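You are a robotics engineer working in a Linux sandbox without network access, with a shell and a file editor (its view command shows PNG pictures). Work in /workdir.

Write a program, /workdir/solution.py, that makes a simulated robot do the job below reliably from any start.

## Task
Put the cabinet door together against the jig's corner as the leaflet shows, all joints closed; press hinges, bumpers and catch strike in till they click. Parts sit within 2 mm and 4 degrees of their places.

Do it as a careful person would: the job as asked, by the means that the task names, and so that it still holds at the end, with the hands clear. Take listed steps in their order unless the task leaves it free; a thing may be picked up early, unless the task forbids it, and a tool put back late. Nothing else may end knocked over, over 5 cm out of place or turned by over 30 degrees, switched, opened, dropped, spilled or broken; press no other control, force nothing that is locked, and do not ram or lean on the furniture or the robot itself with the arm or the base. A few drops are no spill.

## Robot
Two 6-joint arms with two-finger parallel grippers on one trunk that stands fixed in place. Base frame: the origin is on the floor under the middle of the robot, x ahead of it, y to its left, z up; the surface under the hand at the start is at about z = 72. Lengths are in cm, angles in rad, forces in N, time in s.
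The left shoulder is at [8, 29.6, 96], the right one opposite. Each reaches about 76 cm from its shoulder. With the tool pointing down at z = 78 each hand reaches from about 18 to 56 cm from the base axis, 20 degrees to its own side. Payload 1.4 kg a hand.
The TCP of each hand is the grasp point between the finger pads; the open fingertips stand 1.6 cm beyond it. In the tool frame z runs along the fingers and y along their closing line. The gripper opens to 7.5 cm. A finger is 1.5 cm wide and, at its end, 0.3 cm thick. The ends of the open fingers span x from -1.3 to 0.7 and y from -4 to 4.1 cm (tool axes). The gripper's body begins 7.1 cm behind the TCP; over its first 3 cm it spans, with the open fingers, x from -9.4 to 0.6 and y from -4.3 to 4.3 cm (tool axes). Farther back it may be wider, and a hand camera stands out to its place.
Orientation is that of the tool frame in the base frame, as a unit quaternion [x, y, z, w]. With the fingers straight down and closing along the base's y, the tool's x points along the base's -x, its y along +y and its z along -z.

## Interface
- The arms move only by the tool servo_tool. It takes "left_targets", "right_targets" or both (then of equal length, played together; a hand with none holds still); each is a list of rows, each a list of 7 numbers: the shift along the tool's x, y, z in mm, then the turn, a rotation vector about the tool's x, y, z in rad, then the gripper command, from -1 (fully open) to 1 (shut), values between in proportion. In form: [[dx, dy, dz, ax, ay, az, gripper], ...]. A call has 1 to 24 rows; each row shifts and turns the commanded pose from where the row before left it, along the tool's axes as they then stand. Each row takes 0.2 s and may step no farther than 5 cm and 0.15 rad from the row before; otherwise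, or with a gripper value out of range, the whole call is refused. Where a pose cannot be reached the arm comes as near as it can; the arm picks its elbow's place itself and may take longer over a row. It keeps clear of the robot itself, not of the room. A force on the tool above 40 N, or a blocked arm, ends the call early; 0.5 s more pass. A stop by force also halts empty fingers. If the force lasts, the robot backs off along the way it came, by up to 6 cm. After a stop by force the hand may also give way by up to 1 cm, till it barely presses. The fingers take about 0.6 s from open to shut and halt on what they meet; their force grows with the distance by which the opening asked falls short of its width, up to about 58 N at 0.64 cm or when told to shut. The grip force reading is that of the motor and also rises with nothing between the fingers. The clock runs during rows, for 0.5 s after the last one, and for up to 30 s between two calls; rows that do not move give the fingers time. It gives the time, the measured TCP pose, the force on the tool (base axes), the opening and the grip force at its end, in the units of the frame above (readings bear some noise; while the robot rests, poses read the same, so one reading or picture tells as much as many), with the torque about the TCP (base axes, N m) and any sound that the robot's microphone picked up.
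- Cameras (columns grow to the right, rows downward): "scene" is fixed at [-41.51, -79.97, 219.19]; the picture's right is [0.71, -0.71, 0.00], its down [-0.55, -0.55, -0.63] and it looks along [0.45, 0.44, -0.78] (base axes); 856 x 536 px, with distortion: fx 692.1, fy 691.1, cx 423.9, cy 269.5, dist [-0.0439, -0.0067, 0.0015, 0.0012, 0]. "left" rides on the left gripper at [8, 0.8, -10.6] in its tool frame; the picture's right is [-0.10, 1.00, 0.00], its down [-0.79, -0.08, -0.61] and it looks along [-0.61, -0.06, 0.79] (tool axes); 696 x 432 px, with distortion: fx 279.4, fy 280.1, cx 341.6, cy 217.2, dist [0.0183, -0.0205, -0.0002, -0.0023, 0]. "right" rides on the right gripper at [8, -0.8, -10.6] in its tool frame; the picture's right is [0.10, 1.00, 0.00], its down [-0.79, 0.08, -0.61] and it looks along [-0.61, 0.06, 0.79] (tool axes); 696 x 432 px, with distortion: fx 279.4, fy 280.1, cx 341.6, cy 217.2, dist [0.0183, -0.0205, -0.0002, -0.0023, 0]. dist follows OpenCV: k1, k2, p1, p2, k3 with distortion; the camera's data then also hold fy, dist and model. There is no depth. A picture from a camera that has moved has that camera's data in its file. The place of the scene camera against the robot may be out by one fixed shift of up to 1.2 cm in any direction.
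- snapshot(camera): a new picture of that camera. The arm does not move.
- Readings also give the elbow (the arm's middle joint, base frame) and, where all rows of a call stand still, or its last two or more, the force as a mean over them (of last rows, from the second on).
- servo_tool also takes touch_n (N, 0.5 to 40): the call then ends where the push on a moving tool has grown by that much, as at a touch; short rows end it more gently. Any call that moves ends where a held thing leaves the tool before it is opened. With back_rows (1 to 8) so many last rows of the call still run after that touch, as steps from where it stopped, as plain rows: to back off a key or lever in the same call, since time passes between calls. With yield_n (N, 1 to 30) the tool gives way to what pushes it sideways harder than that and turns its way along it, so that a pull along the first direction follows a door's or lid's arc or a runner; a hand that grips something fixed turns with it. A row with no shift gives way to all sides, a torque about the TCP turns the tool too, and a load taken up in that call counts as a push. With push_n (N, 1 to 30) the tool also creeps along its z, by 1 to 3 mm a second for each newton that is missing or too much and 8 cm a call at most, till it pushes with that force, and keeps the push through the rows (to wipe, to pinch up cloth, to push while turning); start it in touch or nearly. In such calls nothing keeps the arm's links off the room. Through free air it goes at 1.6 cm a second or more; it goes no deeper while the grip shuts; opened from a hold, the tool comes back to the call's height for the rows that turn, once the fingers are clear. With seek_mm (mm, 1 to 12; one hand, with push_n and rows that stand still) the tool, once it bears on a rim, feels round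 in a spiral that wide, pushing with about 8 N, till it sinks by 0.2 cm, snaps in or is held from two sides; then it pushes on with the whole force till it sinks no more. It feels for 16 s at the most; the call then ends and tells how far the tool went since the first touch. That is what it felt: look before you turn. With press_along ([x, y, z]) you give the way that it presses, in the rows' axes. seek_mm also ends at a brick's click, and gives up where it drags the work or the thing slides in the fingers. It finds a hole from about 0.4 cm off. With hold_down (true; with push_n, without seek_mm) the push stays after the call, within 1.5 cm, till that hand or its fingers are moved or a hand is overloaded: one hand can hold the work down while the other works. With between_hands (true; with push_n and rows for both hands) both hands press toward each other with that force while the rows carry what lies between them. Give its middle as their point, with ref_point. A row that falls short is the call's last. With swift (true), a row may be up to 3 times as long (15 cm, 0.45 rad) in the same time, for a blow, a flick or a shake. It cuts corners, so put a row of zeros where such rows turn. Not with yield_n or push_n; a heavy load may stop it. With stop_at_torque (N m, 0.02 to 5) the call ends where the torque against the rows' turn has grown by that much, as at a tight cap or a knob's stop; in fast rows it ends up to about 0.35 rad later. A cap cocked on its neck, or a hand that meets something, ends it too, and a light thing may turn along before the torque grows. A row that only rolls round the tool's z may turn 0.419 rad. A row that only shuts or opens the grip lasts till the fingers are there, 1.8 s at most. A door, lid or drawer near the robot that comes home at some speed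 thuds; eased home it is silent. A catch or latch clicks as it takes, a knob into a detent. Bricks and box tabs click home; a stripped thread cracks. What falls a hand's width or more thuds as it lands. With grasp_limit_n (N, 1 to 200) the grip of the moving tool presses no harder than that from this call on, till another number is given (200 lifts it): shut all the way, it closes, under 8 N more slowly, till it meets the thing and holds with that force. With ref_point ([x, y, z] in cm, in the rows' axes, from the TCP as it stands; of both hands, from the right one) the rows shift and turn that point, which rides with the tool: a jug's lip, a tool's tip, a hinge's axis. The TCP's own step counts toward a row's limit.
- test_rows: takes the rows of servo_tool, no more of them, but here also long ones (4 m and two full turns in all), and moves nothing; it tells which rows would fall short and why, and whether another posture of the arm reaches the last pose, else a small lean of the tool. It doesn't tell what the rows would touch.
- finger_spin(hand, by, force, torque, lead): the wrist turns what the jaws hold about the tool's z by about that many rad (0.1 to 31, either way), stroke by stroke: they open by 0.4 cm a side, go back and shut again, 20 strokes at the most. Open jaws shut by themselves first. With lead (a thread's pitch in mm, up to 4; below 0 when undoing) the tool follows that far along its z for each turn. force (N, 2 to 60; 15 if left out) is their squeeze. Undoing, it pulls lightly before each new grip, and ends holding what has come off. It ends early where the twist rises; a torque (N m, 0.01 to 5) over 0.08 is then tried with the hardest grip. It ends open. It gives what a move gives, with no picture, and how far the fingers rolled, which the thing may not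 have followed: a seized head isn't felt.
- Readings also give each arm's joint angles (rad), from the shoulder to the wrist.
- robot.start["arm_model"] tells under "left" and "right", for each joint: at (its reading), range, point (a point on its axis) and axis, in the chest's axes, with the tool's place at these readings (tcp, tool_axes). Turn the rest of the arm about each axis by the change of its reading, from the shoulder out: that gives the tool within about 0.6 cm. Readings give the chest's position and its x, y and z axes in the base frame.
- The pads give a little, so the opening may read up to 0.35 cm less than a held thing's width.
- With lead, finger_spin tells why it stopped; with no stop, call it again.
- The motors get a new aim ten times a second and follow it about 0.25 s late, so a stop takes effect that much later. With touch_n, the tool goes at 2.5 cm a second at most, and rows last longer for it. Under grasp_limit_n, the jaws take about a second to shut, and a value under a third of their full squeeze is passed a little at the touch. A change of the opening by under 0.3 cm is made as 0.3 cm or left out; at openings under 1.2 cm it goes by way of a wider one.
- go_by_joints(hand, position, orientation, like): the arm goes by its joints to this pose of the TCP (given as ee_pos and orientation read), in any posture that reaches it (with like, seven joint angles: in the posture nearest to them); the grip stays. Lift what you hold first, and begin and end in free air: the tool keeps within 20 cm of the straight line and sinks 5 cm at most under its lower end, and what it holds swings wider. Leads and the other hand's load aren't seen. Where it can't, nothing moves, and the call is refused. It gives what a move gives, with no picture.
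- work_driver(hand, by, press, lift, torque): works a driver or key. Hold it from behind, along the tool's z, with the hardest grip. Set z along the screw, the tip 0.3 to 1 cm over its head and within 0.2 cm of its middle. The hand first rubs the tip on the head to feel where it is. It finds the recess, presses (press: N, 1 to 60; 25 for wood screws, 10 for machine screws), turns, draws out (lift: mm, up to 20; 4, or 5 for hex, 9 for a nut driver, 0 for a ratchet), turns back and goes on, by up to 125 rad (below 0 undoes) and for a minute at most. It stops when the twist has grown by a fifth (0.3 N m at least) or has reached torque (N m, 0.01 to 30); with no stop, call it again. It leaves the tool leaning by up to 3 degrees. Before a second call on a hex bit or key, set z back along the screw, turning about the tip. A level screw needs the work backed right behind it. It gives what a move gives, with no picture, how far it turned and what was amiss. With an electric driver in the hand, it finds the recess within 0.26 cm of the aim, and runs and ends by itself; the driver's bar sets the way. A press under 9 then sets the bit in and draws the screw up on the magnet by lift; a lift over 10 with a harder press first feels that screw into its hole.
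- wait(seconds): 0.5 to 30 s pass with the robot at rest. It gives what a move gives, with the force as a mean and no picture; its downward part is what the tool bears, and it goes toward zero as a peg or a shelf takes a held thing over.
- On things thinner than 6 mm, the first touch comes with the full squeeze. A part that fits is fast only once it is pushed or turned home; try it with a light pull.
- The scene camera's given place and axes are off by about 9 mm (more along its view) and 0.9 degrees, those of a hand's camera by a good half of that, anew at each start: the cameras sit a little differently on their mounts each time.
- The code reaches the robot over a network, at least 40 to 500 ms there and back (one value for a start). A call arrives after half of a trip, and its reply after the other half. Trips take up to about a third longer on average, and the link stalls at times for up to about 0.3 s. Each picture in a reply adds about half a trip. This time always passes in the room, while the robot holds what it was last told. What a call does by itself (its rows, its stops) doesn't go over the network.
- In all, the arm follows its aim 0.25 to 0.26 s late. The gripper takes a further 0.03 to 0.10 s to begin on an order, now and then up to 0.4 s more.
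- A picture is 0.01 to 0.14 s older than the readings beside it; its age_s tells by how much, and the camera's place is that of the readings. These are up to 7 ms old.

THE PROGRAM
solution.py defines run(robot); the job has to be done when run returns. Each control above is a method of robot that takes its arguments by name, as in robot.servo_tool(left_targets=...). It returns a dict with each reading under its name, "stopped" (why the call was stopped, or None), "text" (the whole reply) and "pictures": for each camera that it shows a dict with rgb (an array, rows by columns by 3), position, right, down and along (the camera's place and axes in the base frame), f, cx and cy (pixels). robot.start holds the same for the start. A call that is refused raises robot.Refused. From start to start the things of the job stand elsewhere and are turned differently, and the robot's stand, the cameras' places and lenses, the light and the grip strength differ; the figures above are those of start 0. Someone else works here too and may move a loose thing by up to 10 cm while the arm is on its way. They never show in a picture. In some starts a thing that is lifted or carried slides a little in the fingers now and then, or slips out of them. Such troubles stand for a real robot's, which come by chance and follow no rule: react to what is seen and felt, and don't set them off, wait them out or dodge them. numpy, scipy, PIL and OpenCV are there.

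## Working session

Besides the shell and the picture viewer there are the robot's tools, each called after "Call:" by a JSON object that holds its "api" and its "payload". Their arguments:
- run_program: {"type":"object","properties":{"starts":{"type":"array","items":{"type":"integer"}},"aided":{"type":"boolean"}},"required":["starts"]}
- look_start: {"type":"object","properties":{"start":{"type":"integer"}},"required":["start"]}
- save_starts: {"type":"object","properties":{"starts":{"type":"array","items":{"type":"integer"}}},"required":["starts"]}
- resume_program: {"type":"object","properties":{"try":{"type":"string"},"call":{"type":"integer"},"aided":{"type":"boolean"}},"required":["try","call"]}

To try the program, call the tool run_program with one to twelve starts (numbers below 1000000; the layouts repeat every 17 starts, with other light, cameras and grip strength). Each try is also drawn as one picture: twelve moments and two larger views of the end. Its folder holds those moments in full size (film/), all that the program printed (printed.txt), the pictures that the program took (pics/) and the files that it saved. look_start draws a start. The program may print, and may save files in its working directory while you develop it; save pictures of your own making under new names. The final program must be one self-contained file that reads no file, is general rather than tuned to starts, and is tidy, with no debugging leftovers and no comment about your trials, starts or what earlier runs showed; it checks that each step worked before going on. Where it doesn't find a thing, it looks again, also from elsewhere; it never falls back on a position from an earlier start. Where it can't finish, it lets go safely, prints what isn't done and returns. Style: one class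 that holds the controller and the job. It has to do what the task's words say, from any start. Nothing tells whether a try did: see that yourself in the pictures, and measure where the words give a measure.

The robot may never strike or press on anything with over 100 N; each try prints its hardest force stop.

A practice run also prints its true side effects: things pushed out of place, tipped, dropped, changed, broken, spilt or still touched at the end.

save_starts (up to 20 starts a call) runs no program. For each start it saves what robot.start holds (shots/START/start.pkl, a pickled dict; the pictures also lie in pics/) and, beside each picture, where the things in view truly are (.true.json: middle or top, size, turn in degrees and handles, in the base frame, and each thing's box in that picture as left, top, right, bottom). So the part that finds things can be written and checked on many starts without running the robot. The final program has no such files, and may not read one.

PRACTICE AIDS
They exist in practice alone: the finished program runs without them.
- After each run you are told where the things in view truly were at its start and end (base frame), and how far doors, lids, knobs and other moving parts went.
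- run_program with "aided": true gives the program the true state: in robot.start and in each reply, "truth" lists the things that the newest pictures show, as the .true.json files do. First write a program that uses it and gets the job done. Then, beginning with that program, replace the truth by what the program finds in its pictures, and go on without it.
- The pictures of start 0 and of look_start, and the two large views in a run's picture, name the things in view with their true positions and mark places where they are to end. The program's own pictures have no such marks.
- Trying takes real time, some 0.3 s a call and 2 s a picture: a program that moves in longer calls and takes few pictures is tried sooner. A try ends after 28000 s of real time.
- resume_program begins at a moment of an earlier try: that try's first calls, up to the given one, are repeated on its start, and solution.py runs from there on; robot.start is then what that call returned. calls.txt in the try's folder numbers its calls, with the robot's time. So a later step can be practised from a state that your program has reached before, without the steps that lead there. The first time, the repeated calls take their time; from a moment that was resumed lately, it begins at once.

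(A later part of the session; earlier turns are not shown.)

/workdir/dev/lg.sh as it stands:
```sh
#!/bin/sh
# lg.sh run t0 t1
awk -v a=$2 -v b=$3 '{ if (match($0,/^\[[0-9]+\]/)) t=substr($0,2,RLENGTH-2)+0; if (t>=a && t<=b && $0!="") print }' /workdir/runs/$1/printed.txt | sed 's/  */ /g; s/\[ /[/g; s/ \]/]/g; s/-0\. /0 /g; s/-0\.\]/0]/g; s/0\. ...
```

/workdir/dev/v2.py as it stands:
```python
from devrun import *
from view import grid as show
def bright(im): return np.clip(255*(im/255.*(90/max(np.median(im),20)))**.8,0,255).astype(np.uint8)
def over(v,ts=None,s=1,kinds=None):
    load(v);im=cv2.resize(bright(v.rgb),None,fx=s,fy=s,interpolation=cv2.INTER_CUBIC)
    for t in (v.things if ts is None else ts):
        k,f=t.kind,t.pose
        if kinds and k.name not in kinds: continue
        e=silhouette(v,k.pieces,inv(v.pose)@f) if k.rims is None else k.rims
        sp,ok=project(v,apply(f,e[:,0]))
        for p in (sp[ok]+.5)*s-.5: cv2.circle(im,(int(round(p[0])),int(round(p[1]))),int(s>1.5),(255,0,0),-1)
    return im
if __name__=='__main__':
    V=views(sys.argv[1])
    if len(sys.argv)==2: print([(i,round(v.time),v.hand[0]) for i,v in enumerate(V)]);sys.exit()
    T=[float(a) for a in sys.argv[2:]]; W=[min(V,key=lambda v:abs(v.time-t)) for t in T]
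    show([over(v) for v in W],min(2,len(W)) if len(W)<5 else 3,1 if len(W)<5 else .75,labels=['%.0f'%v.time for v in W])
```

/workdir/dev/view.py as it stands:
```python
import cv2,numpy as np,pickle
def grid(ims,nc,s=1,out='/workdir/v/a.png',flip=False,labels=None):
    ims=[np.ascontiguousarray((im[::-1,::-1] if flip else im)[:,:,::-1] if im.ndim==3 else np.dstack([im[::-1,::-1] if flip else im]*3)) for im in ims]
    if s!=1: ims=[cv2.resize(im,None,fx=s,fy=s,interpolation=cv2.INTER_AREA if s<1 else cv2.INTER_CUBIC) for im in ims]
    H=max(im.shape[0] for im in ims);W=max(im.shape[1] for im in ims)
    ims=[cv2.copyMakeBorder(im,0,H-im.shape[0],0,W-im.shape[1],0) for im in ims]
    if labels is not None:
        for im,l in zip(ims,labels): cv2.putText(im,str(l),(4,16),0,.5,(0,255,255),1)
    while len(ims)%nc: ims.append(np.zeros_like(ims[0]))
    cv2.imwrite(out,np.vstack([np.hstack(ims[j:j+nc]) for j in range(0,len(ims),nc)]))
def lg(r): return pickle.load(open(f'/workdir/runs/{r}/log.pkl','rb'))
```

```bash
cd /workdir; for s in 51 52 54 55 56 57 63 65 67; do echo "== $s"; grep -E "CHECKPOINT|FAILED|STOPPED|OFF|TEXT|Not done|END" runs/040_start$s/printed.txt | grep -v "heard: snap" | cut -c1-170 | sed 's/CHECKPOINT/CK/' | awk '{printf "%s ;; ", $0} END {print ""}' | cut -c1-2600; done
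```

```text
== 51
CK cal call 105 t 222.6 ;; CK clear call 106 t 223.8 ;; CK b1 call 175 t 347.4 ;; CK b2 call 229 t 442.7 ;; CK b3 call 280 t 536.3 ;; CK b4 call 330 t 629.6 ;; CK b5 call 402 t 757.7 ;; CK b6 call 502 t 936.2 ;; CK b7 call 612 t 1153.9 ;; CK h1 call 708 t 1344.9 ;; CK h2 call 795 t 1511.5 ;; CK h3 call 846 t 1607.5 ;; [1888] FAILED RuntimeError("the bumper doesn't go into its hole") ;;   [1967.5] TEXT heard: pop ;; [2111] FAILED RuntimeError('no bumper is seen') ;; [2312] STOPPED None ;; [2336] STOPPED None ;; [2340] FAILED RuntimeError("the bumper doesn't click in") ;; [2488] FAILED RuntimeError('no bumper is seen') ;; Not done: no bumper is seen. Still to be fitted: bumper, bumper. ;; CK x call 1326 t 2489.8 ;; CK end call 1329 t 2494.5 ;; END cpu 296 wall 6043 home hrrppphhcc ;; 
== 52
CK cal call 99 t 205.9 ;;   [252.9] TEXT stopped in row 13 (left hand): the held thing left the tool; the commanded pose is now the measured one ;; [253] STOPPED stopped in row 13 (left hand): the held thing left the tool; the commanded pose is now the measured one ;; [254] FAILED RuntimeError('the bumper has slipped out') ;; [255] STOPPED None ;; [270] FAILED RuntimeError('no hand gets the bumper to its place') ;; [295] FAILED RuntimeError('no hand gets the bumper to its place') ;; [321] FAILED RuntimeError('no hand gets the bumper to its place') ;; Not done: no hand gets the bumper to its place. Still to be fitted: hinge stile, catch stile, rail, rail, plank, plank, plank, hinge, hinge, bumper, bumper, catch strike. ;; CK x call 152 t 337.6 ;; CK end call 153 t 338.7 ;; END cpu 136 wall 1012 home  ;; 
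== 54
CK cal call 100 t 232.8 ;; CK clear call 129 t 287.2 ;; CK b1 call 196 t 425.0 ;; CK b2 call 246 t 521.9 ;; CK b3 call 320 t 667.0 ;; [892] FAILED RuntimeError("the plank doesn't go home") ;; [1040] FAILED RuntimeError("the plank doesn't go home") ;; [1194] FAILED RuntimeError("the plank doesn't go home") ;; [1354] FAILED RuntimeError("the plank doesn't go home") ;; Not done: the plank doesn't go home. Still to be fitted: catch stile, rail, plank, plank, hinge, hinge, bumper, bumper, catch strike. ;; CK x call 694 t 1357.3 ;; CK end call 695 t 1358.6 ;; END cpu 189 wall 3287 home hrp ;; 
== 55
CK cal call 172 t 384.3 ;; CK clear call 233 t 494.2 ;; CK b1 call 296 t 621.5 ;; CK b2 call 341 t 707.7 ;; CK b3 call 395 t 808.0 ;;   [830.7] TEXT stopped in row 5 (right hand): the held thing left the tool; the commanded pose is now the measured one ;; [831] STOPPED stopped in row 5 (right hand): the held thing left the tool; the commanded pose is now the measured one ;; [833] FAILED RuntimeError('the plank has slipped out') ;; [835] STOPPED None ;; CK b4 call 476 t 951.7 ;; CK b5 call 544 t 1070.2 ;; CK b6 call 627 t 1225.4 ;; CK b7 call 681 t 1327.5 ;; [1449] STOPPED stopped in row 4 (right hand): the arm was blocked; the commanded pose is now the measured one ;; CK h1 call 746 t 1456.9 ;; CK h2 call 833 t 1631.0 ;; CK h3 call 877 t 1709.7 ;; [1891] STOPPED stopped in row 2 (left hand): the force on the tool passed its limit at 49 N (the readings are from after the stop); the commanded pose is now the measured ;; CK h4 call 979 t 1896.9 ;; CK h5 call 1095 t 2110.1 ;; CK end call 1149 t 2212.4 ;; END cpu 279 wall 5225 home hcrrpphhbcpb ;; 
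== 56
CK cal call 99 t 203.9 ;; CK clear call 138 t 268.5 ;; CK b1 call 200 t 371.4 ;; CK b2 call 254 t 462.0 ;; CK b3 call 309 t 554.0 ;; CK b4 call 367 t 649.7 ;; CK b5 call 442 t 764.3 ;; CK b6 call 511 t 879.3 ;; CK b7 call 568 t 975.9 ;; CK h1 call 625 t 1090.6 ;; [1120] FAILED RuntimeError('the fingers missed the hinge') ;; CK h2 call 751 t 1319.6 ;; CK h3 call 843 t 1482.6 ;; [1742] FAILED RuntimeError("the bumper doesn't go into its hole") ;; CK h4 call 1091 t 1913.8 ;; CK h5 call 1194 t 2081.4 ;; CK end call 1247 t 2181.2 ;; END cpu 262 wall 5536 home hcrrppphbbch ;; 
== 57
CK cal call 139 t 348.9 ;; CK clear call 165 t 410.3 ;; CK b1 call 222 t 539.5 ;; CK b2 call 272 t 643.1 ;; CK b3 call 320 t 745.9 ;; CK b4 call 366 t 843.2 ;; CK b5 call 449 t 1012.4 ;; CK b6 call 524 t 1186.3 ;; CK b7 call 571 t 1293.3 ;; [1550] STOPPED stopped in row 4 (right hand): the arm was blocked (hand on something outside); the commanded pose is now the measured one ;; CK h1 call 685 t 1557.9 ;; CK h2 call 770 t 1743.0 ;; [1835] STOPPED stopped in row 3 (left hand): the force on the tool passed its limit at 48 N (the readings are from after the stop); the commanded pose is now the measured ;; CK h3 call 818 t 1841.3 ;; [1902] FAILED RuntimeError("the fingers don't get round the bumper") ;; [1920] FAILED RuntimeError('no hand gets the bumper to its place') ;; [1940] FAILED RuntimeError('no hand gets the bumper to its place') ;; [1955] FAILED RuntimeError('no hand gets the bumper to its place') ;; Not done: no hand gets the bumper to its place. Still to be fitted: bumper, bumper. ;; CK x call 870 t 1962.5 ;; CK end call 873 t 1968.1 ;; END cpu 253 wall 4712 home hcrrpphhcp ;; 
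== 63
CK cal call 99 t 204.1 ;; CK clear call 126 t 256.4 ;; CK b1 call 190 t 365.7 ;; CK b2 call 264 t 496.5 ;; CK b3 call 326 t 601.8 ;; CK b4 call 380 t 692.1 ;; CK b5 call 451 t 802.3 ;; CK b6 call 521 t 921.9 ;; CK b7 call 578 t 1017.1 ;; [1216] FAILED RuntimeError('the fingers missed the hinge') ;;   [1307.8] TEXT heard: thud | stopped in row 12 (right hand): the held thing left the tool; the commanded pose is now the measured one ;; [1308] STOPPED stopped in row 12 (right hand): the held thing left the tool; the commanded pose is now the measured one ;; [1309] FAILED RuntimeError('the hinge has slipped out') ;; [1310] STOPPED None ;; [1350] FAILED RuntimeError("the fingers don't get round the hinge") ;; CK h1 call 832 t 1490.6 ;; [1491] FAILED RuntimeError('no hand gets the hinge to its place') ;; [1511] FAILED RuntimeError('no hand gets the hinge to its place') ;; [1522] FAILED RuntimeError('no hand gets the hinge to its place') ;; [1533] FAILED RuntimeError('no hand gets the hinge to its place') ;; Not done: no hand gets the hinge to its place. Still to be fitted: hinge, bumper, bumper, catch strike. ;; CK x call 853 t 1537.0 ;; CK end call 854 t 1538.1 ;; END cpu 242 wall 3773 home hcrrppph ;; 
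== 65
CK cal call 93 t 203.2 ;; CK clear call 163 t 331.1 ;;   [353.7] TEXT stopped in row 18 (left hand): the arm was blocked; the commanded pose is now the measured one ;; [354] STOPPED stopped in row 18 (left hand): the arm was blocked; the commanded pose is now the measured one ;; [356] OFF [ 3.81 22.43  9.08  0.42 -0.31  0.73] False ;; [364] OFF [ 1.23  0.19  0.88  0.   -0.05  0.04] True ;; [398] FAILED RuntimeError("the hinge stile isn't where it was") ;; [501] OFF [ 0.13 -1.2   0.98 -0.04 -0.01 -0.02] True ;; [518] FAILED RuntimeError('no hinge stile is seen') ;; [656] FAILED RuntimeError('no hinge stile is seen') ;; [794] FAILED RuntimeError('no hinge stile is seen') ;; Not done: no hinge stile is seen. Still to be fitted: hinge stile, catch stile, rail, rail, plank, plank, plank, hinge, hinge, bumper, bumper, catch strike. ;; CK x call 391 t 797.0 ;; CK end call 392 t 798.3 ;; END cpu 144 wall 1995 home  ;; 
== 67
CK cal call 119 t 294.0 ;; CK clear call 152 t 364.0 ;; CK b1 call 219 t 498.7 ;; CK b2 call 267 t 598.4 ;; CK b3 call 320 t 709.4 ;; CK b4 call 369 t 807.8 ;; CK b5 call 435 t 940.0 ;; CK b6 call 529 t 1129.9 ;; CK b7 call 577 t 1230.0 ;; CK h1 call 679 t 1454.9 ;; CK h2 call 791 t 1692.6 ;; CK h3 call 863 t 1843.8 ;; [2038] STOPPED None ;; [2064] STOPPED None ;; [2069] FAILED RuntimeError("the bumper doesn't click in") ;; [2556] FAILED RuntimeError('the fingers missed the bumper') ;; [2768] FAILED RuntimeError('no bumper is seen') ;; CK crash call 1722 t 3841.9 ;; END cpu 460 wall 8505 home hcrrppphch ;; 
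```

```bash
cd /workdir; dev/lg.sh 040_start51 1607 2345 170 | head -230
```

```text
[1608] plan bumper l inf = inf+2.4+inf+0.0 GOAL [-20.8 -2.6 1.9] 1.0 z [-1. 0.06 0.] [0.01 0.61 0.79] cam 0.0 0.6 w 1.4 0.6 
[1608] plan bumper l inf = inf+2.4+inf+0.0 GOAL [-20.8 -2.6 1.9] 1.0 z [-0.99 -0.15 0.] [0.01 0.61 0.79] cam 0.0 0.6 w 1.4 0.6 
[1608] plan bumper r 36.9 = 2.0+0.0+2.2+32.7 stage [-9. -20.9 1.9] 0.0 z [0.11 0.07 -0.99] [0.13 0 -0.99] cam -0.1 -0.1 w 1.4 1.9 
[1620] fit bumper 0.7 0.52 [0.02 0.1 0 0 0 0.16] [0.76 -50.02 0.15]
[1636] ground 0.056680687164252674
[1638] fit bumper 0.66 0.61 [-0.05 0 0 0 0 0.] [0.71 -50.02 0.21]
[1647] closed 1.25 [-0.07 -0.02 0.01 0 0.01 0.]
[1651] fit bumper 0.62 0.41 [0.07 0.05 0.07 -0.01 0.01 0] [0.66 -50.01 4.12]
[1651] in hand True 1.25 [1.22 0.01 0.88]
[1657] fit bumper 0.47 0.62 [0.02 -0.01 0.02 0 0 0] [-8.71 -21.02 5.]
[1657] in hand True 1.25 [1.19 0.01 0.9]
[1661] put 0.09 [0.16 0.01 0.09 0 0 0]
[1666] plan bumper l 24.8 = 14.1+2.3+8.4+0.0 GOAL [-20.8 -2.6 2.3] 1.0 z [0.71 0 -0.71] [-0.37 -0.6 -0.71] cam -0.7 0.7 w 1.4 0.6 
[1682] fit bumper 1.02 0.79 [0.02 0.09 0 0 0 -0.04] [-8.8 -20.83 1.92]
[1695] ground -0.17886289131761401
[1696] fit bumper 0.45 0.62 [0.78 -0.11 0 0 0 0.05] [-8.02 -20.94 1.74]
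[1710] closed 1.25 [0.11 -0.1 0.11 0 -0.01 0]
[1713] fit bumper 0.3 0.47 [-0.01 0 -0.06 0 0 0] [-8.35 -20.88 5.26]
[1713] in hand True 1.25 [1.07 0 1.46]
[1723] anchor 0.79 [0.05 0.1 -0.07 -0.03 0.01 0.03]
[1723] fit catch stile 0.95 0.95 [-0.19 -0.08 0 0 0 0.02] [-20.26 -14.16 0.95]
[1726] fit bumper 0.68 0.67 [0.03 0.03 -0.01 0 0 0.] [-20.91 -2.4 5.26]
[1726] in hand True 1.25 [1.03 0.01 1.47]
[1741] fit catch stile 0.87 0.87 [0.05 0.04 -0.22 0 0 0.] [-20.22 -14.11 0.73]
[1741] fit bumper 0.51 0.53 [0.07 0.11 0 0 0 0.] [-21.63 -3.4 2.6]
[1741] at [-0.89 -0.06 0.] way [0.52 0.85 0.] turn [-0.59 0.21 0.]
[1746] touched 0 [-0.22 -0.09 0.01]
[1750] swept [0.19 -0.02 0.04]
[1753] swept [0.53 -0.11 0.03]
[1754] fit catch stile 0.92 0.92 [0.03 0.1 -0.14 0 0 0.] [-20.24 -14.05 0.81]
[1754] at [0.49 -0.16 -0.03] way [0.52 0.85 0.] turn [-0.57 0.64 0.29]
[1760] touched 0 [-0.1 -0.07 -0.05]
[1764] swept [0.18 -0.03 -0.04]
[1766] swept [0.65 -0.12 -0.04]
[1767] fit catch stile 0.92 0.92 [0.01 0.09 -0.16 0 0 0.] [-20.25 -14.06 0.79]
[1767] at [0.66 -0.12 -0.02] way [0.52 0.85 0.] turn [-0.76 0.5 0.49]
[1773] touched 0.12 [-0.06 0.14 -0.04]
[1777] swept [0.14 0.24 -0.02]
[1780] swept [0.54 0.17 -0.02]
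[1781] fit catch stile 0.92 0.92 [0.03 0.08 -0.17 0 0 0.] [-20.23 -14.07 0.78]
[1781] at [0.55 0.17 0.] way [0.52 0.85 0.] turn [-0.75 0.62 0.17]
[1786] touched -0.12 [-0.14 -0.13 -0.04]
[1790] swept [0.2 -0.11 -0.01]
[1793] swept [0.44 -0.11 0.01]
[1794] fit catch stile 0.92 0.92 [0.03 0.12 -0.14 0 0 0.] [-20.24 -14.04 0.81]
[1794] at [0.42 -0.14 -0.02] way [0.52 0.85 0.] turn [-0.97 0.75 0.3]
[1800] touched 0 [-0.13 0.02 -0.06]
[1804] swept [0.12 0.07 -0.01]
[1806] swept [0.52 0.06 -0.03]
[1808] fit catch stile 0.91 0.91 [0.01 0.11 -0.17 0 0 0.] [-20.25 -14.05 0.78]
[1808] at [0.53 0.08 0.] way [0.52 0.85 0.] turn [-0.79 0.66 0.46]
[1813] touched 0.22 [-0.17 0.13 -0.03]
[1817] swept [0.06 0.16 0.01]
[1820] swept [0.4 0.15 -0.01]
[1821] fit catch stile 0.92 0.92 [0.04 0.13 -0.19 0 0 0.] [-20.23 -14.02 0.76]
[1821] at [0.39 0.14 -0.01] way [0.52 0.85 0.] turn [-1.21 0.81 0.48]
[1826] touched -0.22 [-0.16 -0.24 -0.03]
[1831] swept [0.09 -0.21 0.01]
[1833] swept [0.46 -0.21 0.02]
[1834] fit catch stile 0.92 0.92 [0.02 0.13 -0.15 0 0 0.] [-20.24 -14.03 0.8]
[1834] at [0.47 -0.21 0.] way [0.52 0.85 0.] turn [-0.96 0.9 0.3]
[1840] touched 0.06 [-0.13 -0.06 -0.04]
[1844] swept [0.1 0.04 0]
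[1847] swept [0.47 -0.05 -0.01]
[1848] fit catch stile 0.91 0.91 [0 0.15 -0.16 0 0 0.] [-20.26 -14.01 0.79]
[1848] at [0.45 -0.06 -0.01] way [0.52 0.85 0.] turn [-1.06 0.76 0.69]
[1854] touched -0.06 [-0.18 -0.06 -0.02]
[1858] swept [0.09 -0.01 -0.03]
[1861] swept [0.53 -0.08 -0.02]
[1862] fit catch stile 0.92 0.92 [0.04 0.12 -0.16 0 0 0.] [-20.22 -14.03 0.79]
[1862] at [0.55 -0.05 -0.01] way [0.52 0.85 0.] turn [-0.85 0.65 0.21]
[1868] touched 0.33 [-0.12 0.34 -0.04]
[1872] swept [0.09 0.36 -0.02]
[1875] swept [0.53 0.27 0.]
[1876] fit catch stile 0.92 0.92 [0.04 0.14 -0.16 0 0 0.] [-20.22 -14.02 0.79]
[1876] at [0.53 0.25 0.] way [0.52 0.85 0.] turn [-0.93 0.58 0.65]
[1881] touched -0.33 [-0.2 -0.31 -0.04]
[1885] swept [0.08 -0.28 -0.03]
[1888] swept [0.51 -0.25 -0.02]
[1888] FAILED RuntimeError("the bumper doesn't go into its hole")
[1901] fit bumper 0.28 0.45 [-0.01 -0.01 -0.05 0 0 0.] [-8.18 -20.81 4.38]
[1901] in hand True 1.25 [0.95 0.03 0.89]
[1906] put 0.15 [0.14 -0.21 0.16 -0.01 -0.01 0]
[1923] again bumper 0.24 [-7.86 -21.16 1.76]
[1923] find bumper 0.6 [-8.46 -21.06 1.92] [-0.96 0.29 0.]
[1934] close 0.5 [-8.49 -21.16 1.87] [-0.99 0.14 0.]
[1934] find bumper 0.33 [2.67 -19.4 0.29] [0.29 0.96 0.]
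[1952] close 0.21 [2.19 -23.23 0.49] [0 1. 0.]
[1952] find bumper 0.32 [2.76 -24.49 0.11] [0.33 -0.95 0.]
[1961] close 0.24 [2.28 -24.44 0.78] [0.03 1. 0.]
[1961] find bumper 0.29 [1.56 -13.21 1.9] [0.37 -0.93 0.]
 [1967.5] TEXT heard: pop
[2008] find bumper 0.61 [-8.47 -21.31 1.91] [-1. 0.02 0.]
[2025] close 0.53 [-8.83 -21.74 1.89] [0 1. 0.]
[2025] find bumper 0.37 [2.51 -12.97 0.1] [0.26 0.97 0.]
[2052] close 0.14 [2.21 -11.74 0.22] [0.23 -0.97 0.]
[2052] find bumper 0.29 [2.31 -20.92 0.31] [0.1 -1. 0.]
[2052] find bumper 0.29 [2.38 -21.47 0.23] [0.05 1. 0.]
[2096] find bumper 0.6 [-8.51 -21.09 1.89] [-0.96 0.27 0.]
[2111] close 0.54 [-8.41 -21.19 1.89] [-1. -0.06 0.]
[2111] find bumper 0.22 [2.44 -13.86 0.1] [-0.46 -0.89 0.]
[2111] find bumper 0.22 [-1.85 -65.01 0.1] [-0.62 0.79 0.]
[2111] find bumper 0.21 [1. -14.38 1.89] [-0.35 -0.94 0.]
[2111] FAILED RuntimeError('no bumper is seen')
[2124] again bumper 0.38 [-8.09 -21.21 1.8]
[2124] find bumper 0.6 [-8.91 -21.7 1.85] [0.27 0.96 0.]
[2136] close 0.6 [-8.41 -21.22 1.93] [-1. -0.04 0.]
[2136] find bumper 0.25 [2.8 -19.42 0.06] [0.27 0.96 0.]
[2136] find bumper 0.24 [2.43 -19.49 0.77] [0.24 0.97 0.]
[2136] find bumper 0.2 [2.79 -15.53 0.1] [0.23 -0.97 0.]
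[2136] plan bumper l 37.3 = 4.0+0.0+1.2+32.1 stage [-9. -11.7 1.9] 0.0 z [0.13 0 -0.99] [0 -0.13 -0.99] cam -0.1 -0.1 w 1.4 0.6 
[2152] fit bumper 0.53 0.46 [-0.11 0 0 0 0 0.07] [-8.53 -21.22 1.93]
[2163] ground 0.15116463585027717
[2164] fit bumper 0.54 0.63 [-0.08 -0.1 0 0 0 0.02] [-8.61 -21.32 2.08]
[2177] closed 1.25 [-0.09 0.06 -0.11 0 0 0.]
[2180] fit bumper 0.54 0.71 [0.12 0.02 0.1 0 0.01 0.] [-8.46 -21.3 6.08]
[2180] in hand True 1.25 [1.06 0 0.95]
[2187] fit bumper 0.35 0.71 [0 0.01 -0.02 0.02 0 0.] [-8.93 -11.69 4.8]
[2187] in hand True 1.25 [1.06 0 0.96]
[2193] put 0.08 [0.24 -0.07 0.09 0 -0.01 0.]
[2198] plan bumper l 23.4 = 12.7+2.3+8.4+0.0 GOAL [-21.2 -2.7 2.3] 1.0 z [0 -0.71 -0.71] [-0.35 -0.61 -0.71] cam -0.7 0.7 w 1.4 0.6 
[2206] fit bumper 0.67 0.73 [0 -0.19 0 0 0 -0.05] [-8.58 -12.04 1.92]
[2225] ground -0.019138919886110273
[2227] fit bumper 0.25 0.73 [0.02 0.04 0 0 0 0.03] [-8.57 -12. 1.9]
[2236] closed 1.25 [-0.04 -0.01 0 0 0 0]
[2240] fit bumper 0.3 0.56 [0 0.03 -0.14 0 0 0.] [-8.83 -11.93 5.7]
[2240] in hand True 1.25 [1.05 0 1.52]
[2250] anchor 0.85 [0.05 0.08 -0.07 0.03 0.01 0.04]
[2250] fit catch stile 0.92 0.92 [-0.01 0.09 0 0 0 0] [-20.28 -14.07 0.95]
[2253] fit bumper 0.45 0.6 [0.12 0.22 -0.05 0 0 0] [-21.01 -2.42 5.14]
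[2253] in hand True 1.25 [0.8 -0.01 1.57]
[2261] fit catch stile 0.92 0.92 [0.08 0.07 -0.19 0 0 0.] [-20.19 -14. 0.76]
[2261] fit bumper 0.43 0.41 [0.04 0.06 0 0 0 0.] [-21.4 -3.34 2.62]
[2261] at [-0.82 -0.26 0.] way [0.5 0.86 0.] turn [-0.23 0 0]
[2266] touched 0 [-0.28 -0.21 -0.02]
[2271] swept [0.29 -0.23 0.03]
[2272] fit catch stile 0.92 0.92 [0.04 0.03 -0.18 0 0 0.] [-20.24 -14.04 0.77]
[2272] at [0.33 -0.24 0.03] way [0.5 0.86 0.] turn [-0.47 0.35 0.36]
[2277] touched 0 [-0.13 -0.07 0.01]
[2282] swept [0.29 0.01 -0.53]
[2287] fingertips 0 [0.07 0.25 -0.97] 4.7
[2294] fit catch stile 0.63 0.63 [0.11 0.16 -0.07 0 0 0.02] [-20.17 -13.91 0.88]
[2294] fit bumper 0.76 0.64 [0.06 0.03 0 0 0 0.] [-21.19 -2.54 1.9]
[2307] press 6 [-0.13 -0.01 0.14] [-1.4, 0.6, 8.1]
[2308] press 11 [-0.18 -0.03 0.08] [0.0, 1.0, 15.1]
[2310] press 17 [-0.21 0 0.06] [-1.3, -0.3, 20.5]
[2311] press 22 [-0.4 0.1 -0.01] [0.7, 0.8, 24.9]
[2312] STOPPED None
[2313] jab [-0.19 -0.06 0.18] [-1.3, 0.0, 6.2]
[2316] fingertips 0 [0.07 0.25 -0.97] 3.8
[2321] fit catch stile 0.61 0.61 [0.12 0.12 -0.07 0 0 0.02] [-20.16 -13.95 0.88]
[2321] fit bumper 0.68 0.51 [0.12 0.01 0 0 0 0.] [-21.13 -2.56 1.9]
[2330] press 6 [-0.31 0.01 0.08] [0.3, -1.5, 10.3]
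[2332] press 11 [-0.3 0.01 0.06] [-0.8, -0.7, 13.7]
[2333] press 17 [-0.32 0.02 0.02] [0.9, 0.5, 18.9]
[2335] press 22 [-0.48 0.02 -0.04] [-0.4, 1.6, 24.7]
[2336] STOPPED None
[2337] jab [-0.35 -0.06 0.1] [2.1, 0.6, 6.2]
[2340] FAILED RuntimeError("the bumper doesn't click in")
```

```bash
cd /workdir; ls runs/040_start51 runs/040_start51/film | head -50; grep -n "TEXT" runs/040_start51/printed.txt | cut -c1-260; grep -n "19[56][0-9]\.[0-9]" runs/040_start51/calls.txt | cut -c1-200 | head -20
```

```text
runs/040_start51:
calls.txt
ck_b1.pkl
ck_b2.pkl
ck_b3.pkl
ck_b4.pkl
ck_b5.pkl
ck_b6.pkl
ck_b7.pkl
ck_cal.pkl
ck_clear.pkl
ck_end.pkl
ck_h1.pkl
ck_h2.pkl
ck_h3.pkl
ck_x.pkl
film
film.png
pics
printed.txt
solution.py
views.pkl

runs/040_start51/film:
00_0s.png
01_48s.png
02_131s.png
03_248s.png
04_384s.png
05_589s.png
06_896s.png
07_1103s.png
08_1363s.png
09_1676s.png
10_2064s.png
11_2500s.png
309:  [1338.3] TEXT heard: snap
344:  [1504.0] TEXT heard: snap
371:  [1602.2] TEXT heard: snap
466:  [1967.5] TEXT heard: pop
1031:1031 1950.6 s servo_tool
1032:1032 1951.8 s wait
1033:1033 1951.9 s snapshot
1034:1034 1955.5 s servo_tool
1035:1035 1956.7 s wait
1036:1036 1956.8 s snapshot
1037:1037 1960.0 s servo_tool
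1038:1038 1961.1 s wait
1039:1039 1961.3 s snapshot
1040:1040 1967.5 s servo_tool
1041:1041 1968.7 s wait
1042:1042 1968.8 s snapshot
```

```bash
cd /workdir/dev; python3 v2.py 040_start51 1696 1741 1961 1969 2227 2294 2321 2352
```

```text
(no output)
```

View /workdir/v/a.png

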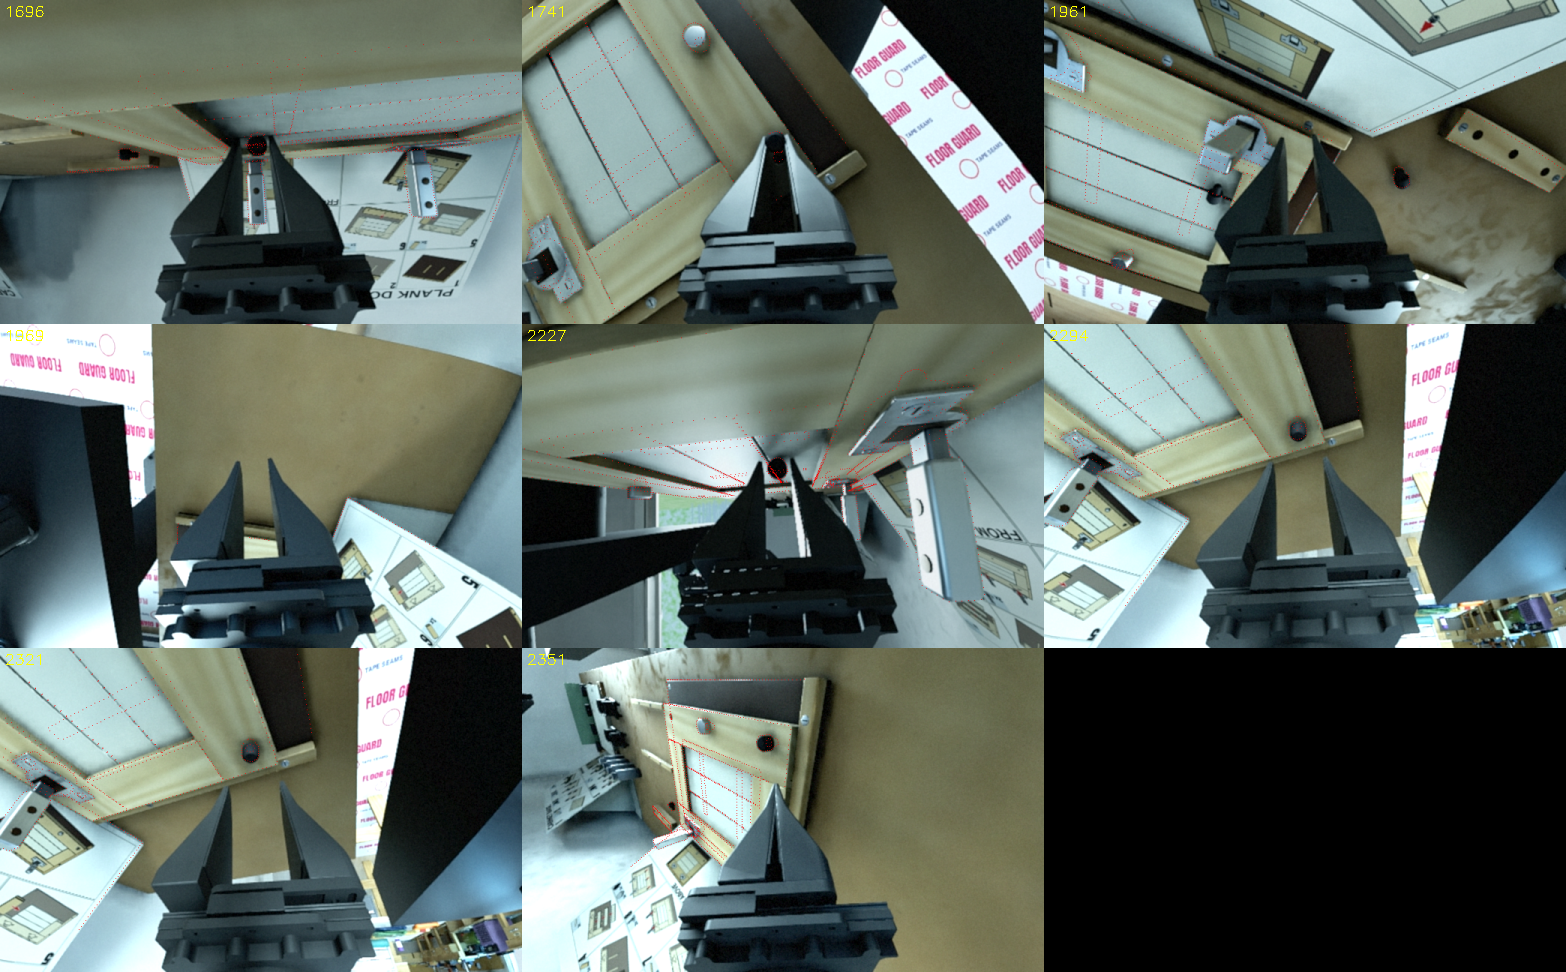

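```bash
cd /workdir; dev/lg.sh 040_start67 1843 2110 170 | head -90; grep -E "^[0-9]+ 231[0-3]\." runs/040_start51/calls.txt
```

```text
[1844] plan bumper l inf = inf+2.4+inf+0.0 GOAL [-21. -2.4 1.9] 1.0 z [-0.26 0.97 0.] [0.01 0.61 0.79] cam 0.0 0.6 w 1.4 0.6 
[1844] plan bumper l inf = inf+2.4+inf+0.0 GOAL [-21. -2.4 1.9] 1.0 z [-0.49 0.87 0.] [0.01 0.61 0.79] cam 0.0 0.6 w 1.4 0.6 
[1844] plan bumper r 34.9 = 1.6+0.0+1.2+32.1 stage [-14. -20.9 1.9] 0.0 z [0 0 -1.] [0 0 -1.] cam -0.0 -0.0 w 1.4 1.9 
[1864] fit bumper 0.7 0.65 [0.03 -0.15 0 0 0 -0.06] [-2.66 -42.62 0.06]
[1881] ground 0.10684893459247823
[1882] fit bumper 0.67 0.7 [-0.06 0.16 0 0 0 0] [-2.72 -42.46 0.17]
[1891] closed 1.3 [-0.02 -0.02 -0.17 0 0 0.]
[1895] fit bumper 0.59 0.61 [0.13 -0.12 0.12 0 0 0] [-2.71 -42.61 4.24]
[1895] in hand True 1.3 [1.09 0 0.74]
[1902] fit bumper 0.63 0.62 [0 -0.01 0 0 0 0] [-13.72 -21.03 4.99]
[1902] in hand True 1.3 [1.08 0.01 0.75]
[1910] put 0.07 [0.06 0.12 0.07 0.01 0 0]
[1916] plan bumper l 23.5 = 12.8+2.3+8.4+0.0 GOAL [-21. -2.4 2.3] 1.0 z [0.61 -0.36 -0.71] [-0.19 -0.68 -0.71] cam -0.7 0.7 w 1.4 1.1 
[1932] fit bumper 0.66 0.64 [-0.22 -0.1 0 0 0 -0.19] [-14.17 -20.82 1.92]
[1955] ground -0.07229721667676614
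[1956] fit bumper 0.2 0.54 [0.15 -0.3 0 0 0 -0.11] [-14.02 -21.12 1.85]
[1969] closed 1.33 [-0.04 0.06 -0.03 0 0 0]
[1973] fit bumper 0.25 0.34 [0.01 -0.01 0.06 0 0 0.] [-14.11 -20.83 5.79]
[1973] in hand False 1.33 [0.88 0 1.65]
[1984] anchor 0.89 [0.02 0.07 -0.07 -0.03 0.02 -0.18]
[1984] fit catch stile 0.93 0.93 [-0.1 -0.04 0 0 0 0.01] [-20.24 -14. 0.95]
[1988] fit bumper 0.47 0.48 [0.02 0.1 -0.02 0 0 0] [-20.89 -2.31 5.4]
[1988] in hand True 1.33 [0.78 -0.01 1.67]
[1996] fit catch stile 0.91 0.91 [0.03 0.03 -0.23 0 0 0] [-20.22 -13.97 0.72]
[1996] fit bumper 0.51 0.45 [-0.02 -0.07 0 0 0 0.] [-21.39 -3.51 2.55]
[1996] at [-1.07 -0.09 0.] way [0.27 0.96 0.] turn [-0.41 0.14 0.36]
[2003] touched 0 [-0.46 -0.16 0.]
[2008] swept [0.17 -0.03 -0.52]
[2014] fingertips 0 [0.18 0.18 -0.97] 4.4
[2021] fit catch stile 0.69 0.69 [-0.12 0 -0.02 0 0 0.] [-20.36 -14. 0.93]
[2021] fit bumper 0.28 0.42 [-0.07 -0.02 0 0 0 0.] [-21.32 -2.52 1.9]
[2031] press 6 [-0.17 0.04 0.07] [-1.0, 2.4, 7.0]
[2033] press 11 [-0.19 -0.03 0.02] [0.6, 1.1, 11.0]
[2035] press 17 [-0.17 -0.02 -0.03] [0.1, -0.4, 18.6]
[2037] press 22 [-0.26 0.01 -0.03] [0.6, -0.6, 22.0]
[2038] STOPPED None
[2039] jab [-0.27 0 0.12] [-0.7, 0.1, 1.1]
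[2043] fingertips 0 [0.18 0.18 -0.97] 3.6
[2048] fit catch stile 0.71 0.71 [-0.15 -0.05 -0.04 0 0 0.] [-20.39 -14.05 0.91]
[2048] fit bumper 0.28 0.41 [0 -0.02 0 0 0 0.] [-21.25 -2.52 1.9]
[2058] press 6 [-0.15 0.02 0.07] [-1.1, 0.7, 6.2]
[2060] press 11 [-0.16 -0.03 -0.01] [-1.2, 1.2, 11.6]
[2062] press 17 [-0.18 -0.02 -0.03] [0.2, 0.7, 17.0]
[2063] press 22 [-0.17 -0.11 -0.04] [-0.3, 1.8, 24.1]
[2064] STOPPED None
[2066] jab [-0.23 -0.04 0.07] [-2.4, -0.7, 4.4]
[2069] FAILED RuntimeError("the bumper doesn't click in")
[2086] again bumper 0.32 [-21.29 -2.51 1.78]
[2086] find bumper 0.33 [-21.04 -2.3 2.59] [-0.85 -0.52 0.]
[2099] close 0.36 [-21.31 -2.44 3.04] [0 0 -1.]
[2099] find bumper 0.3 [-21.69 -3.17 2.45] [0.5 0.87 0.]
[2099] find bumper 0.15 [-22.56 -3.03 0.89] [-0.81 -0.58 0.]
[2099] find bumper 0.0 [-24.77 -11.56 0.76] [0.28 0.96 0.]
1229 2311.3 s servo_tool
1230 2312.2 s servo_tool
1231 2313.1 s go_by_joints
```

```bash
cd /workdir; dev/lg.sh 040_start55 1631 2112 170 | grep -v "fit catch stile" | head -130
```

```text
[1631] plan catch strike r 3.2 = 1.3+0.5+1.4+0.0 GOAL [-21.2 -14. 2.3] 1.0 z [0 0.13 -0.99] [-0.11 0.07 -0.99] cam 0.1 0.1 w 1.8 1.1 
[1641] fit catch strike 1.07 0.74 [-0.04 -0.15 0 0 0 0.] [-4.08 -48.8 0.2]
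[1650] closed 1.63 [-0.12 -0.03 -0.07 0 0 0]
[1653] fit catch strike 0.67 0.44 [0.01 -0.04 0.02 0 0 0] [-4.14 -48.97 4.08]
[1653] in hand True 1.63 [0 -0.01 1.66]
[1661] anchor 0.84 [0.06 0.01 0.12 -0.01 0.58 0.15]
[1664] fit catch strike 0.62 0.56 [0.01 -0.01 0 0 0 0.] [-21.13 -14.05 5.2]
[1664] in hand True 1.63 [-0.02 -0.01 1.66]
[1670] fit catch strike 0.63 0.43 [-0.13 0.07 0 0 0 0.] [-22.22 -14.15 2.77]
[1670] at [-1.05 0.02 0.] way [0.97 0.26 0.] turn [0.22 -0.49 -0.23]
[1675] touched 0 [-0.43 -0.01 0.01]
[1680] swept [0.09 -0.06 -0.46]
[1685] fingertips 1 [0.18 -0.18 -0.97] 4.5
[1691] fit catch strike 0.73 0.65 [0.09 0 0 0 0 0.] [-21.2 -13.99 1.9]
[1699] press 6 [-0.01 0.02 0.05] [-0.7, -0.7, 7.3]
[1701] press 11 [-0.02 0.04 -0.02] [-0.2, 1.4, 12.9]
[1702] press 17 [-0.02 0 -0.05] [0.1, 0.2, 17.7]
 [1704.0] TEXT heard: snap
[1704] press 22 [0.07 0.02 -0.08] [0.0, -0.1, 23.1]
CHECKPOINT h3 call 877 t 1709.7
 cpu 224 rss 315
[1710] plan bumper l inf = inf+2.4+inf+0.0 GOAL [-21.2 -2.5 1.9] 1.0 z [-0.79 0.61 0.] [0 0.61 0.79] cam 0.0 0.6 w 1.4 0.6 
[1710] plan bumper r 31.7 = 1.3+0.0+1.3+29.1 stage [-14. -14. 1.9] 0.0 z [-0.13 0 -0.99] [-0.11 -0.07 -0.99] cam 0.1 0.1 w 1.4 1.1 
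[1721] fit bumper 0.76 0.67 [0.13 -0.32 0 0 0 0.04] [-13.62 -55.82 0.1]
[1731] ground 0.17901682451649759
[1732] fit bumper 0.81 0.83 [0.03 -0.08 0 0 0 0.08] [-13.59 -55.9 0.28]
[1741] closed 1.3 [0.08 -0.04 -0.03 0 -0.01 0.]
[1744] fit bumper 0.53 0.62 [-0.01 0 -0.01 0 0.01 0.] [-13.63 -55.93 4.31]
[1744] in hand True 1.3 [1.33 0 0.3]
[1754] fit bumper 0.81 0.74 [-0.01 -0.01 -0.01 0 0.01 0] [-13.83 -13.87 4.96]
[1754] in hand True 1.28 [1.34 0.01 0.3]
[1760] put -0.12 [0.08 0.08 -0.11 0.01 0 0]
[1765] plan bumper l 21.1 = 4.2+2.1+14.8+0.0 GOAL [-21.2 -2.5 2.3] 1.0 z [0.53 0.3 -0.79] [-0.21 -0.77 -0.61] cam 0.6 -0.8 w 1.4 1.1 
[1785] fit bumper 0.88 0.69 [-0.34 -0.23 0 0 0 0.06] [-14.21 -14.14 1.92]
[1799] ground 0.399438745839489
[1800] fit bumper 0.34 0.34 [0.11 -0.08 0 0 0 -0.12] [-14.11 -14.22 2.32]
[1808] closed 1.28 [0.04 0.02 0 0 0 0.]
[1812] fit bumper 0.29 0.5 [-0.16 -0.08 -0.03 -0.01 0.03 0] [-14.2 -14.19 6.38]
[1812] in hand True 1.28 [1.21 0 1.02]
[1820] anchor 0.79 [0.07 -0.13 0.03 -0.18 -0.11 -0.04]
[1824] fit bumper 0.03 0.78 [-0.01 0.02 -0.05 0.02 0 0] [-21.23 -2.36 5.12]
[1824] in hand False 1.28 [1.21 0 1.02]
[1830] fit bumper 0.09 0.58 [0.05 0.17 0 0 0 0.] [-21.65 -3.45 2.75]
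[1830] at [-0.78 0.21 0.] way [0.26 0.96 0.] turn [-0.84 1.15 -0.29]
[1836] touched 0 [-0.35 -0.04 0.02]
[1840] swept [-0.18 -0.18 0.01]
[1844] swept [0.27 -0.2 -0.01]
[1845] at [0.12 -0.1 -0.01] way [0.26 0.96 0.] turn [-1.77 -0.12 -0.7]
[1851] touched 0 [-0.27 -0.04 0.02]
[1855] swept [-0.2 -0.08 -0.01]
[1859] swept [-0.07 -0.08 -0.02]
[1863] swept [0.79 -0.04 -0.33]
[1864] wiggled [0.61 0 -0.57]
[1870] fingertips 0 [-0.07 -0.25 -0.97] 4.1
[1876] restless 0.1048808848170141
[1877] fit bumper 0.39 0.48 [0.04 0.03 0 0 0 0.] [-21.23 -2.5 1.9]
[1886] press 6 [-0.02 0.07 0.22] [-0.7, -1.0, 10.1]
[1887] press 11 [-0.01 0.09 0.17] [-1.3, 1.1, 16.0]
[1889] press 17 [-0.03 0.03 0.17] [-1.9, 1.2, 20.3]
[1890] press 22 [-0.13 0.25 0.03] [-0.9, -0.6, 26.7]
 [1891.3] TEXT heard: snap | stopped in row 2 (left hand): the force on the tool passed its limit at 49 N (the readings are from after the stop); the commanded pose is no
[1891] STOPPED stopped in row 2 (left hand): the force on the tool passed its limit at 49 N (the readings are from after the stop); the commanded pose is now the measured
[1892] jab [-0.09 0.14 0.22] [-0.4, -0.3, 0.1]
CHECKPOINT h4 call 979 t 1896.9
 cpu 238 rss 315
[1897] plan bumper r 46.3 = 16.1+1.1+2.4+26.7 stage [-16.5 -37. 0.1] 0.0 z [0.65 0.16 -0.74] [0.58 -0.33 -0.74] cam -0.7 -0.7 w 1.4 1.4 SKEW -30
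[1919] fit bumper 0.53 0.58 [-0.24 -0.14 0 0 0 -0.32] [16.2 -38.51 0.01]
[1919] plan bumper r 43.8 = 13.6+1.1+2.4+26.7 stage [-16.5 -37. 0.1] 0.0 z [0.65 0.18 -0.74] [0.58 -0.33 -0.74] cam -0.7 -0.7 w 1.4 0.9 SKEW -10
[1931] fit bumper 0.5 0.46 [0.16 -0.03 0 0 0 -0.11] [16.35 -38.54 0.01]
[1953] ground -0.06954219670215323
[1954] fit bumper 0.48 0.72 [-0.03 0.14 0 0 0 0] [16.32 -38.39 -0.06]
[1966] closed 1.5 [-0.03 -0.04 -0.05 0 0 0]
[1970] fit bumper 0.35 0.58 [0.01 0.01 0.02 0 0 0.] [16.15 -38.43 3.42]
[1970] in hand True 1.5 [0.96 0.01 -0.4]
[1982] fit bumper 0.08 0.35 [0.01 0 0.02 0 0 0.] [-16.6 -37.09 2.85]
[1982] in hand False 1.5 [0.96 0.01 -0.4]
[1988] put 0.09 [0.66 0.05 0.1 0 -0.03 -0.01]
[2004] again bumper 0.52 [-15.66 -37.18 0.09]
[2004] find bumper 0.76 [-15.67 -37.48 0.11] [0.98 -0.21 0.]
[2004] find bumper 0.01 [-25.57 -29.65 0.69] [0.48 -0.88 0.]
[2004] find bumper 0.0 [-10.38 -47. 1.39] [0 0 -1.]
[2004] find bumper 0.0 [-9.95 -39.04 0.92] [-0.7 -0.72 0.]
[2004] plan bumper r 19.8 = 2.5+2.1+15.2+0.0 GOAL [-21.4 -25.5 2.3] 1.0 z [-0.6 0.13 -0.79] [0 0.79 -0.61] cam 0.6 -0.8 w 1.4 1.9 
[2016] fit bumper 0.63 0.63 [0.04 0.04 0 0 0 0.03] [-15.63 -37.43 0.11]
[2031] ground 0.0903345911642719
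[2032] fit bumper 0.8 0.75 [0.11 -0.06 0 0 0 0.] [-15.51 -37.49 0.2]
[2044] closed 1.28 [0.06 0.02 0.08 0 0 0.]
[2047] fit bumper 0.46 0.58 [-0.04 0.01 0.01 0 0.01 0] [-15.87 -37.49 4.3]
[2047] in hand True 1.28 [1.26 0 1.23]
[2057] anchor 0.86 [0.07 0.06 0.08 -0.2 0.59 -0.2]
[2061] fit bumper 0.42 0.48 [0 -0.01 -0.03 -0.01 0 0] [-20.95 -25.39 5.44]
[2061] in hand True 1.28 [1.27 0.01 1.24]
[2071] fit bumper 0.17 0.61 [0 0.5 0 0 0 0.] [-21.15 -25.2 2.9]
[2071] at [-0.53 -0.28 0.] way [0.26 0.97 0.] turn [2.06 -1.03 0.43]
[2076] touched 0 [-0.35 -0.3 -0.09]
[2081] swept [-0.11 0.04 -0.7]
[2086] fingertips 1 [-0.07 0.25 -0.97] 4.1
[2092] fit bumper 0.63 0.41 [0.04 0.26 0 0 0 0.] [-21.27 -25.13 1.9]
[2103] press 6 [-0.2 -0.17 0.17] [0.6, 0.1, 9.4]
 [2105.0] TEXT heard: snap
[2105] press 11 [-0.15 -0.12 0.11] [-0.5, -0.2, 14.9]
CHECKPOINT h5 call 1095 t 2110.1
 cpu 267 rss 315
```

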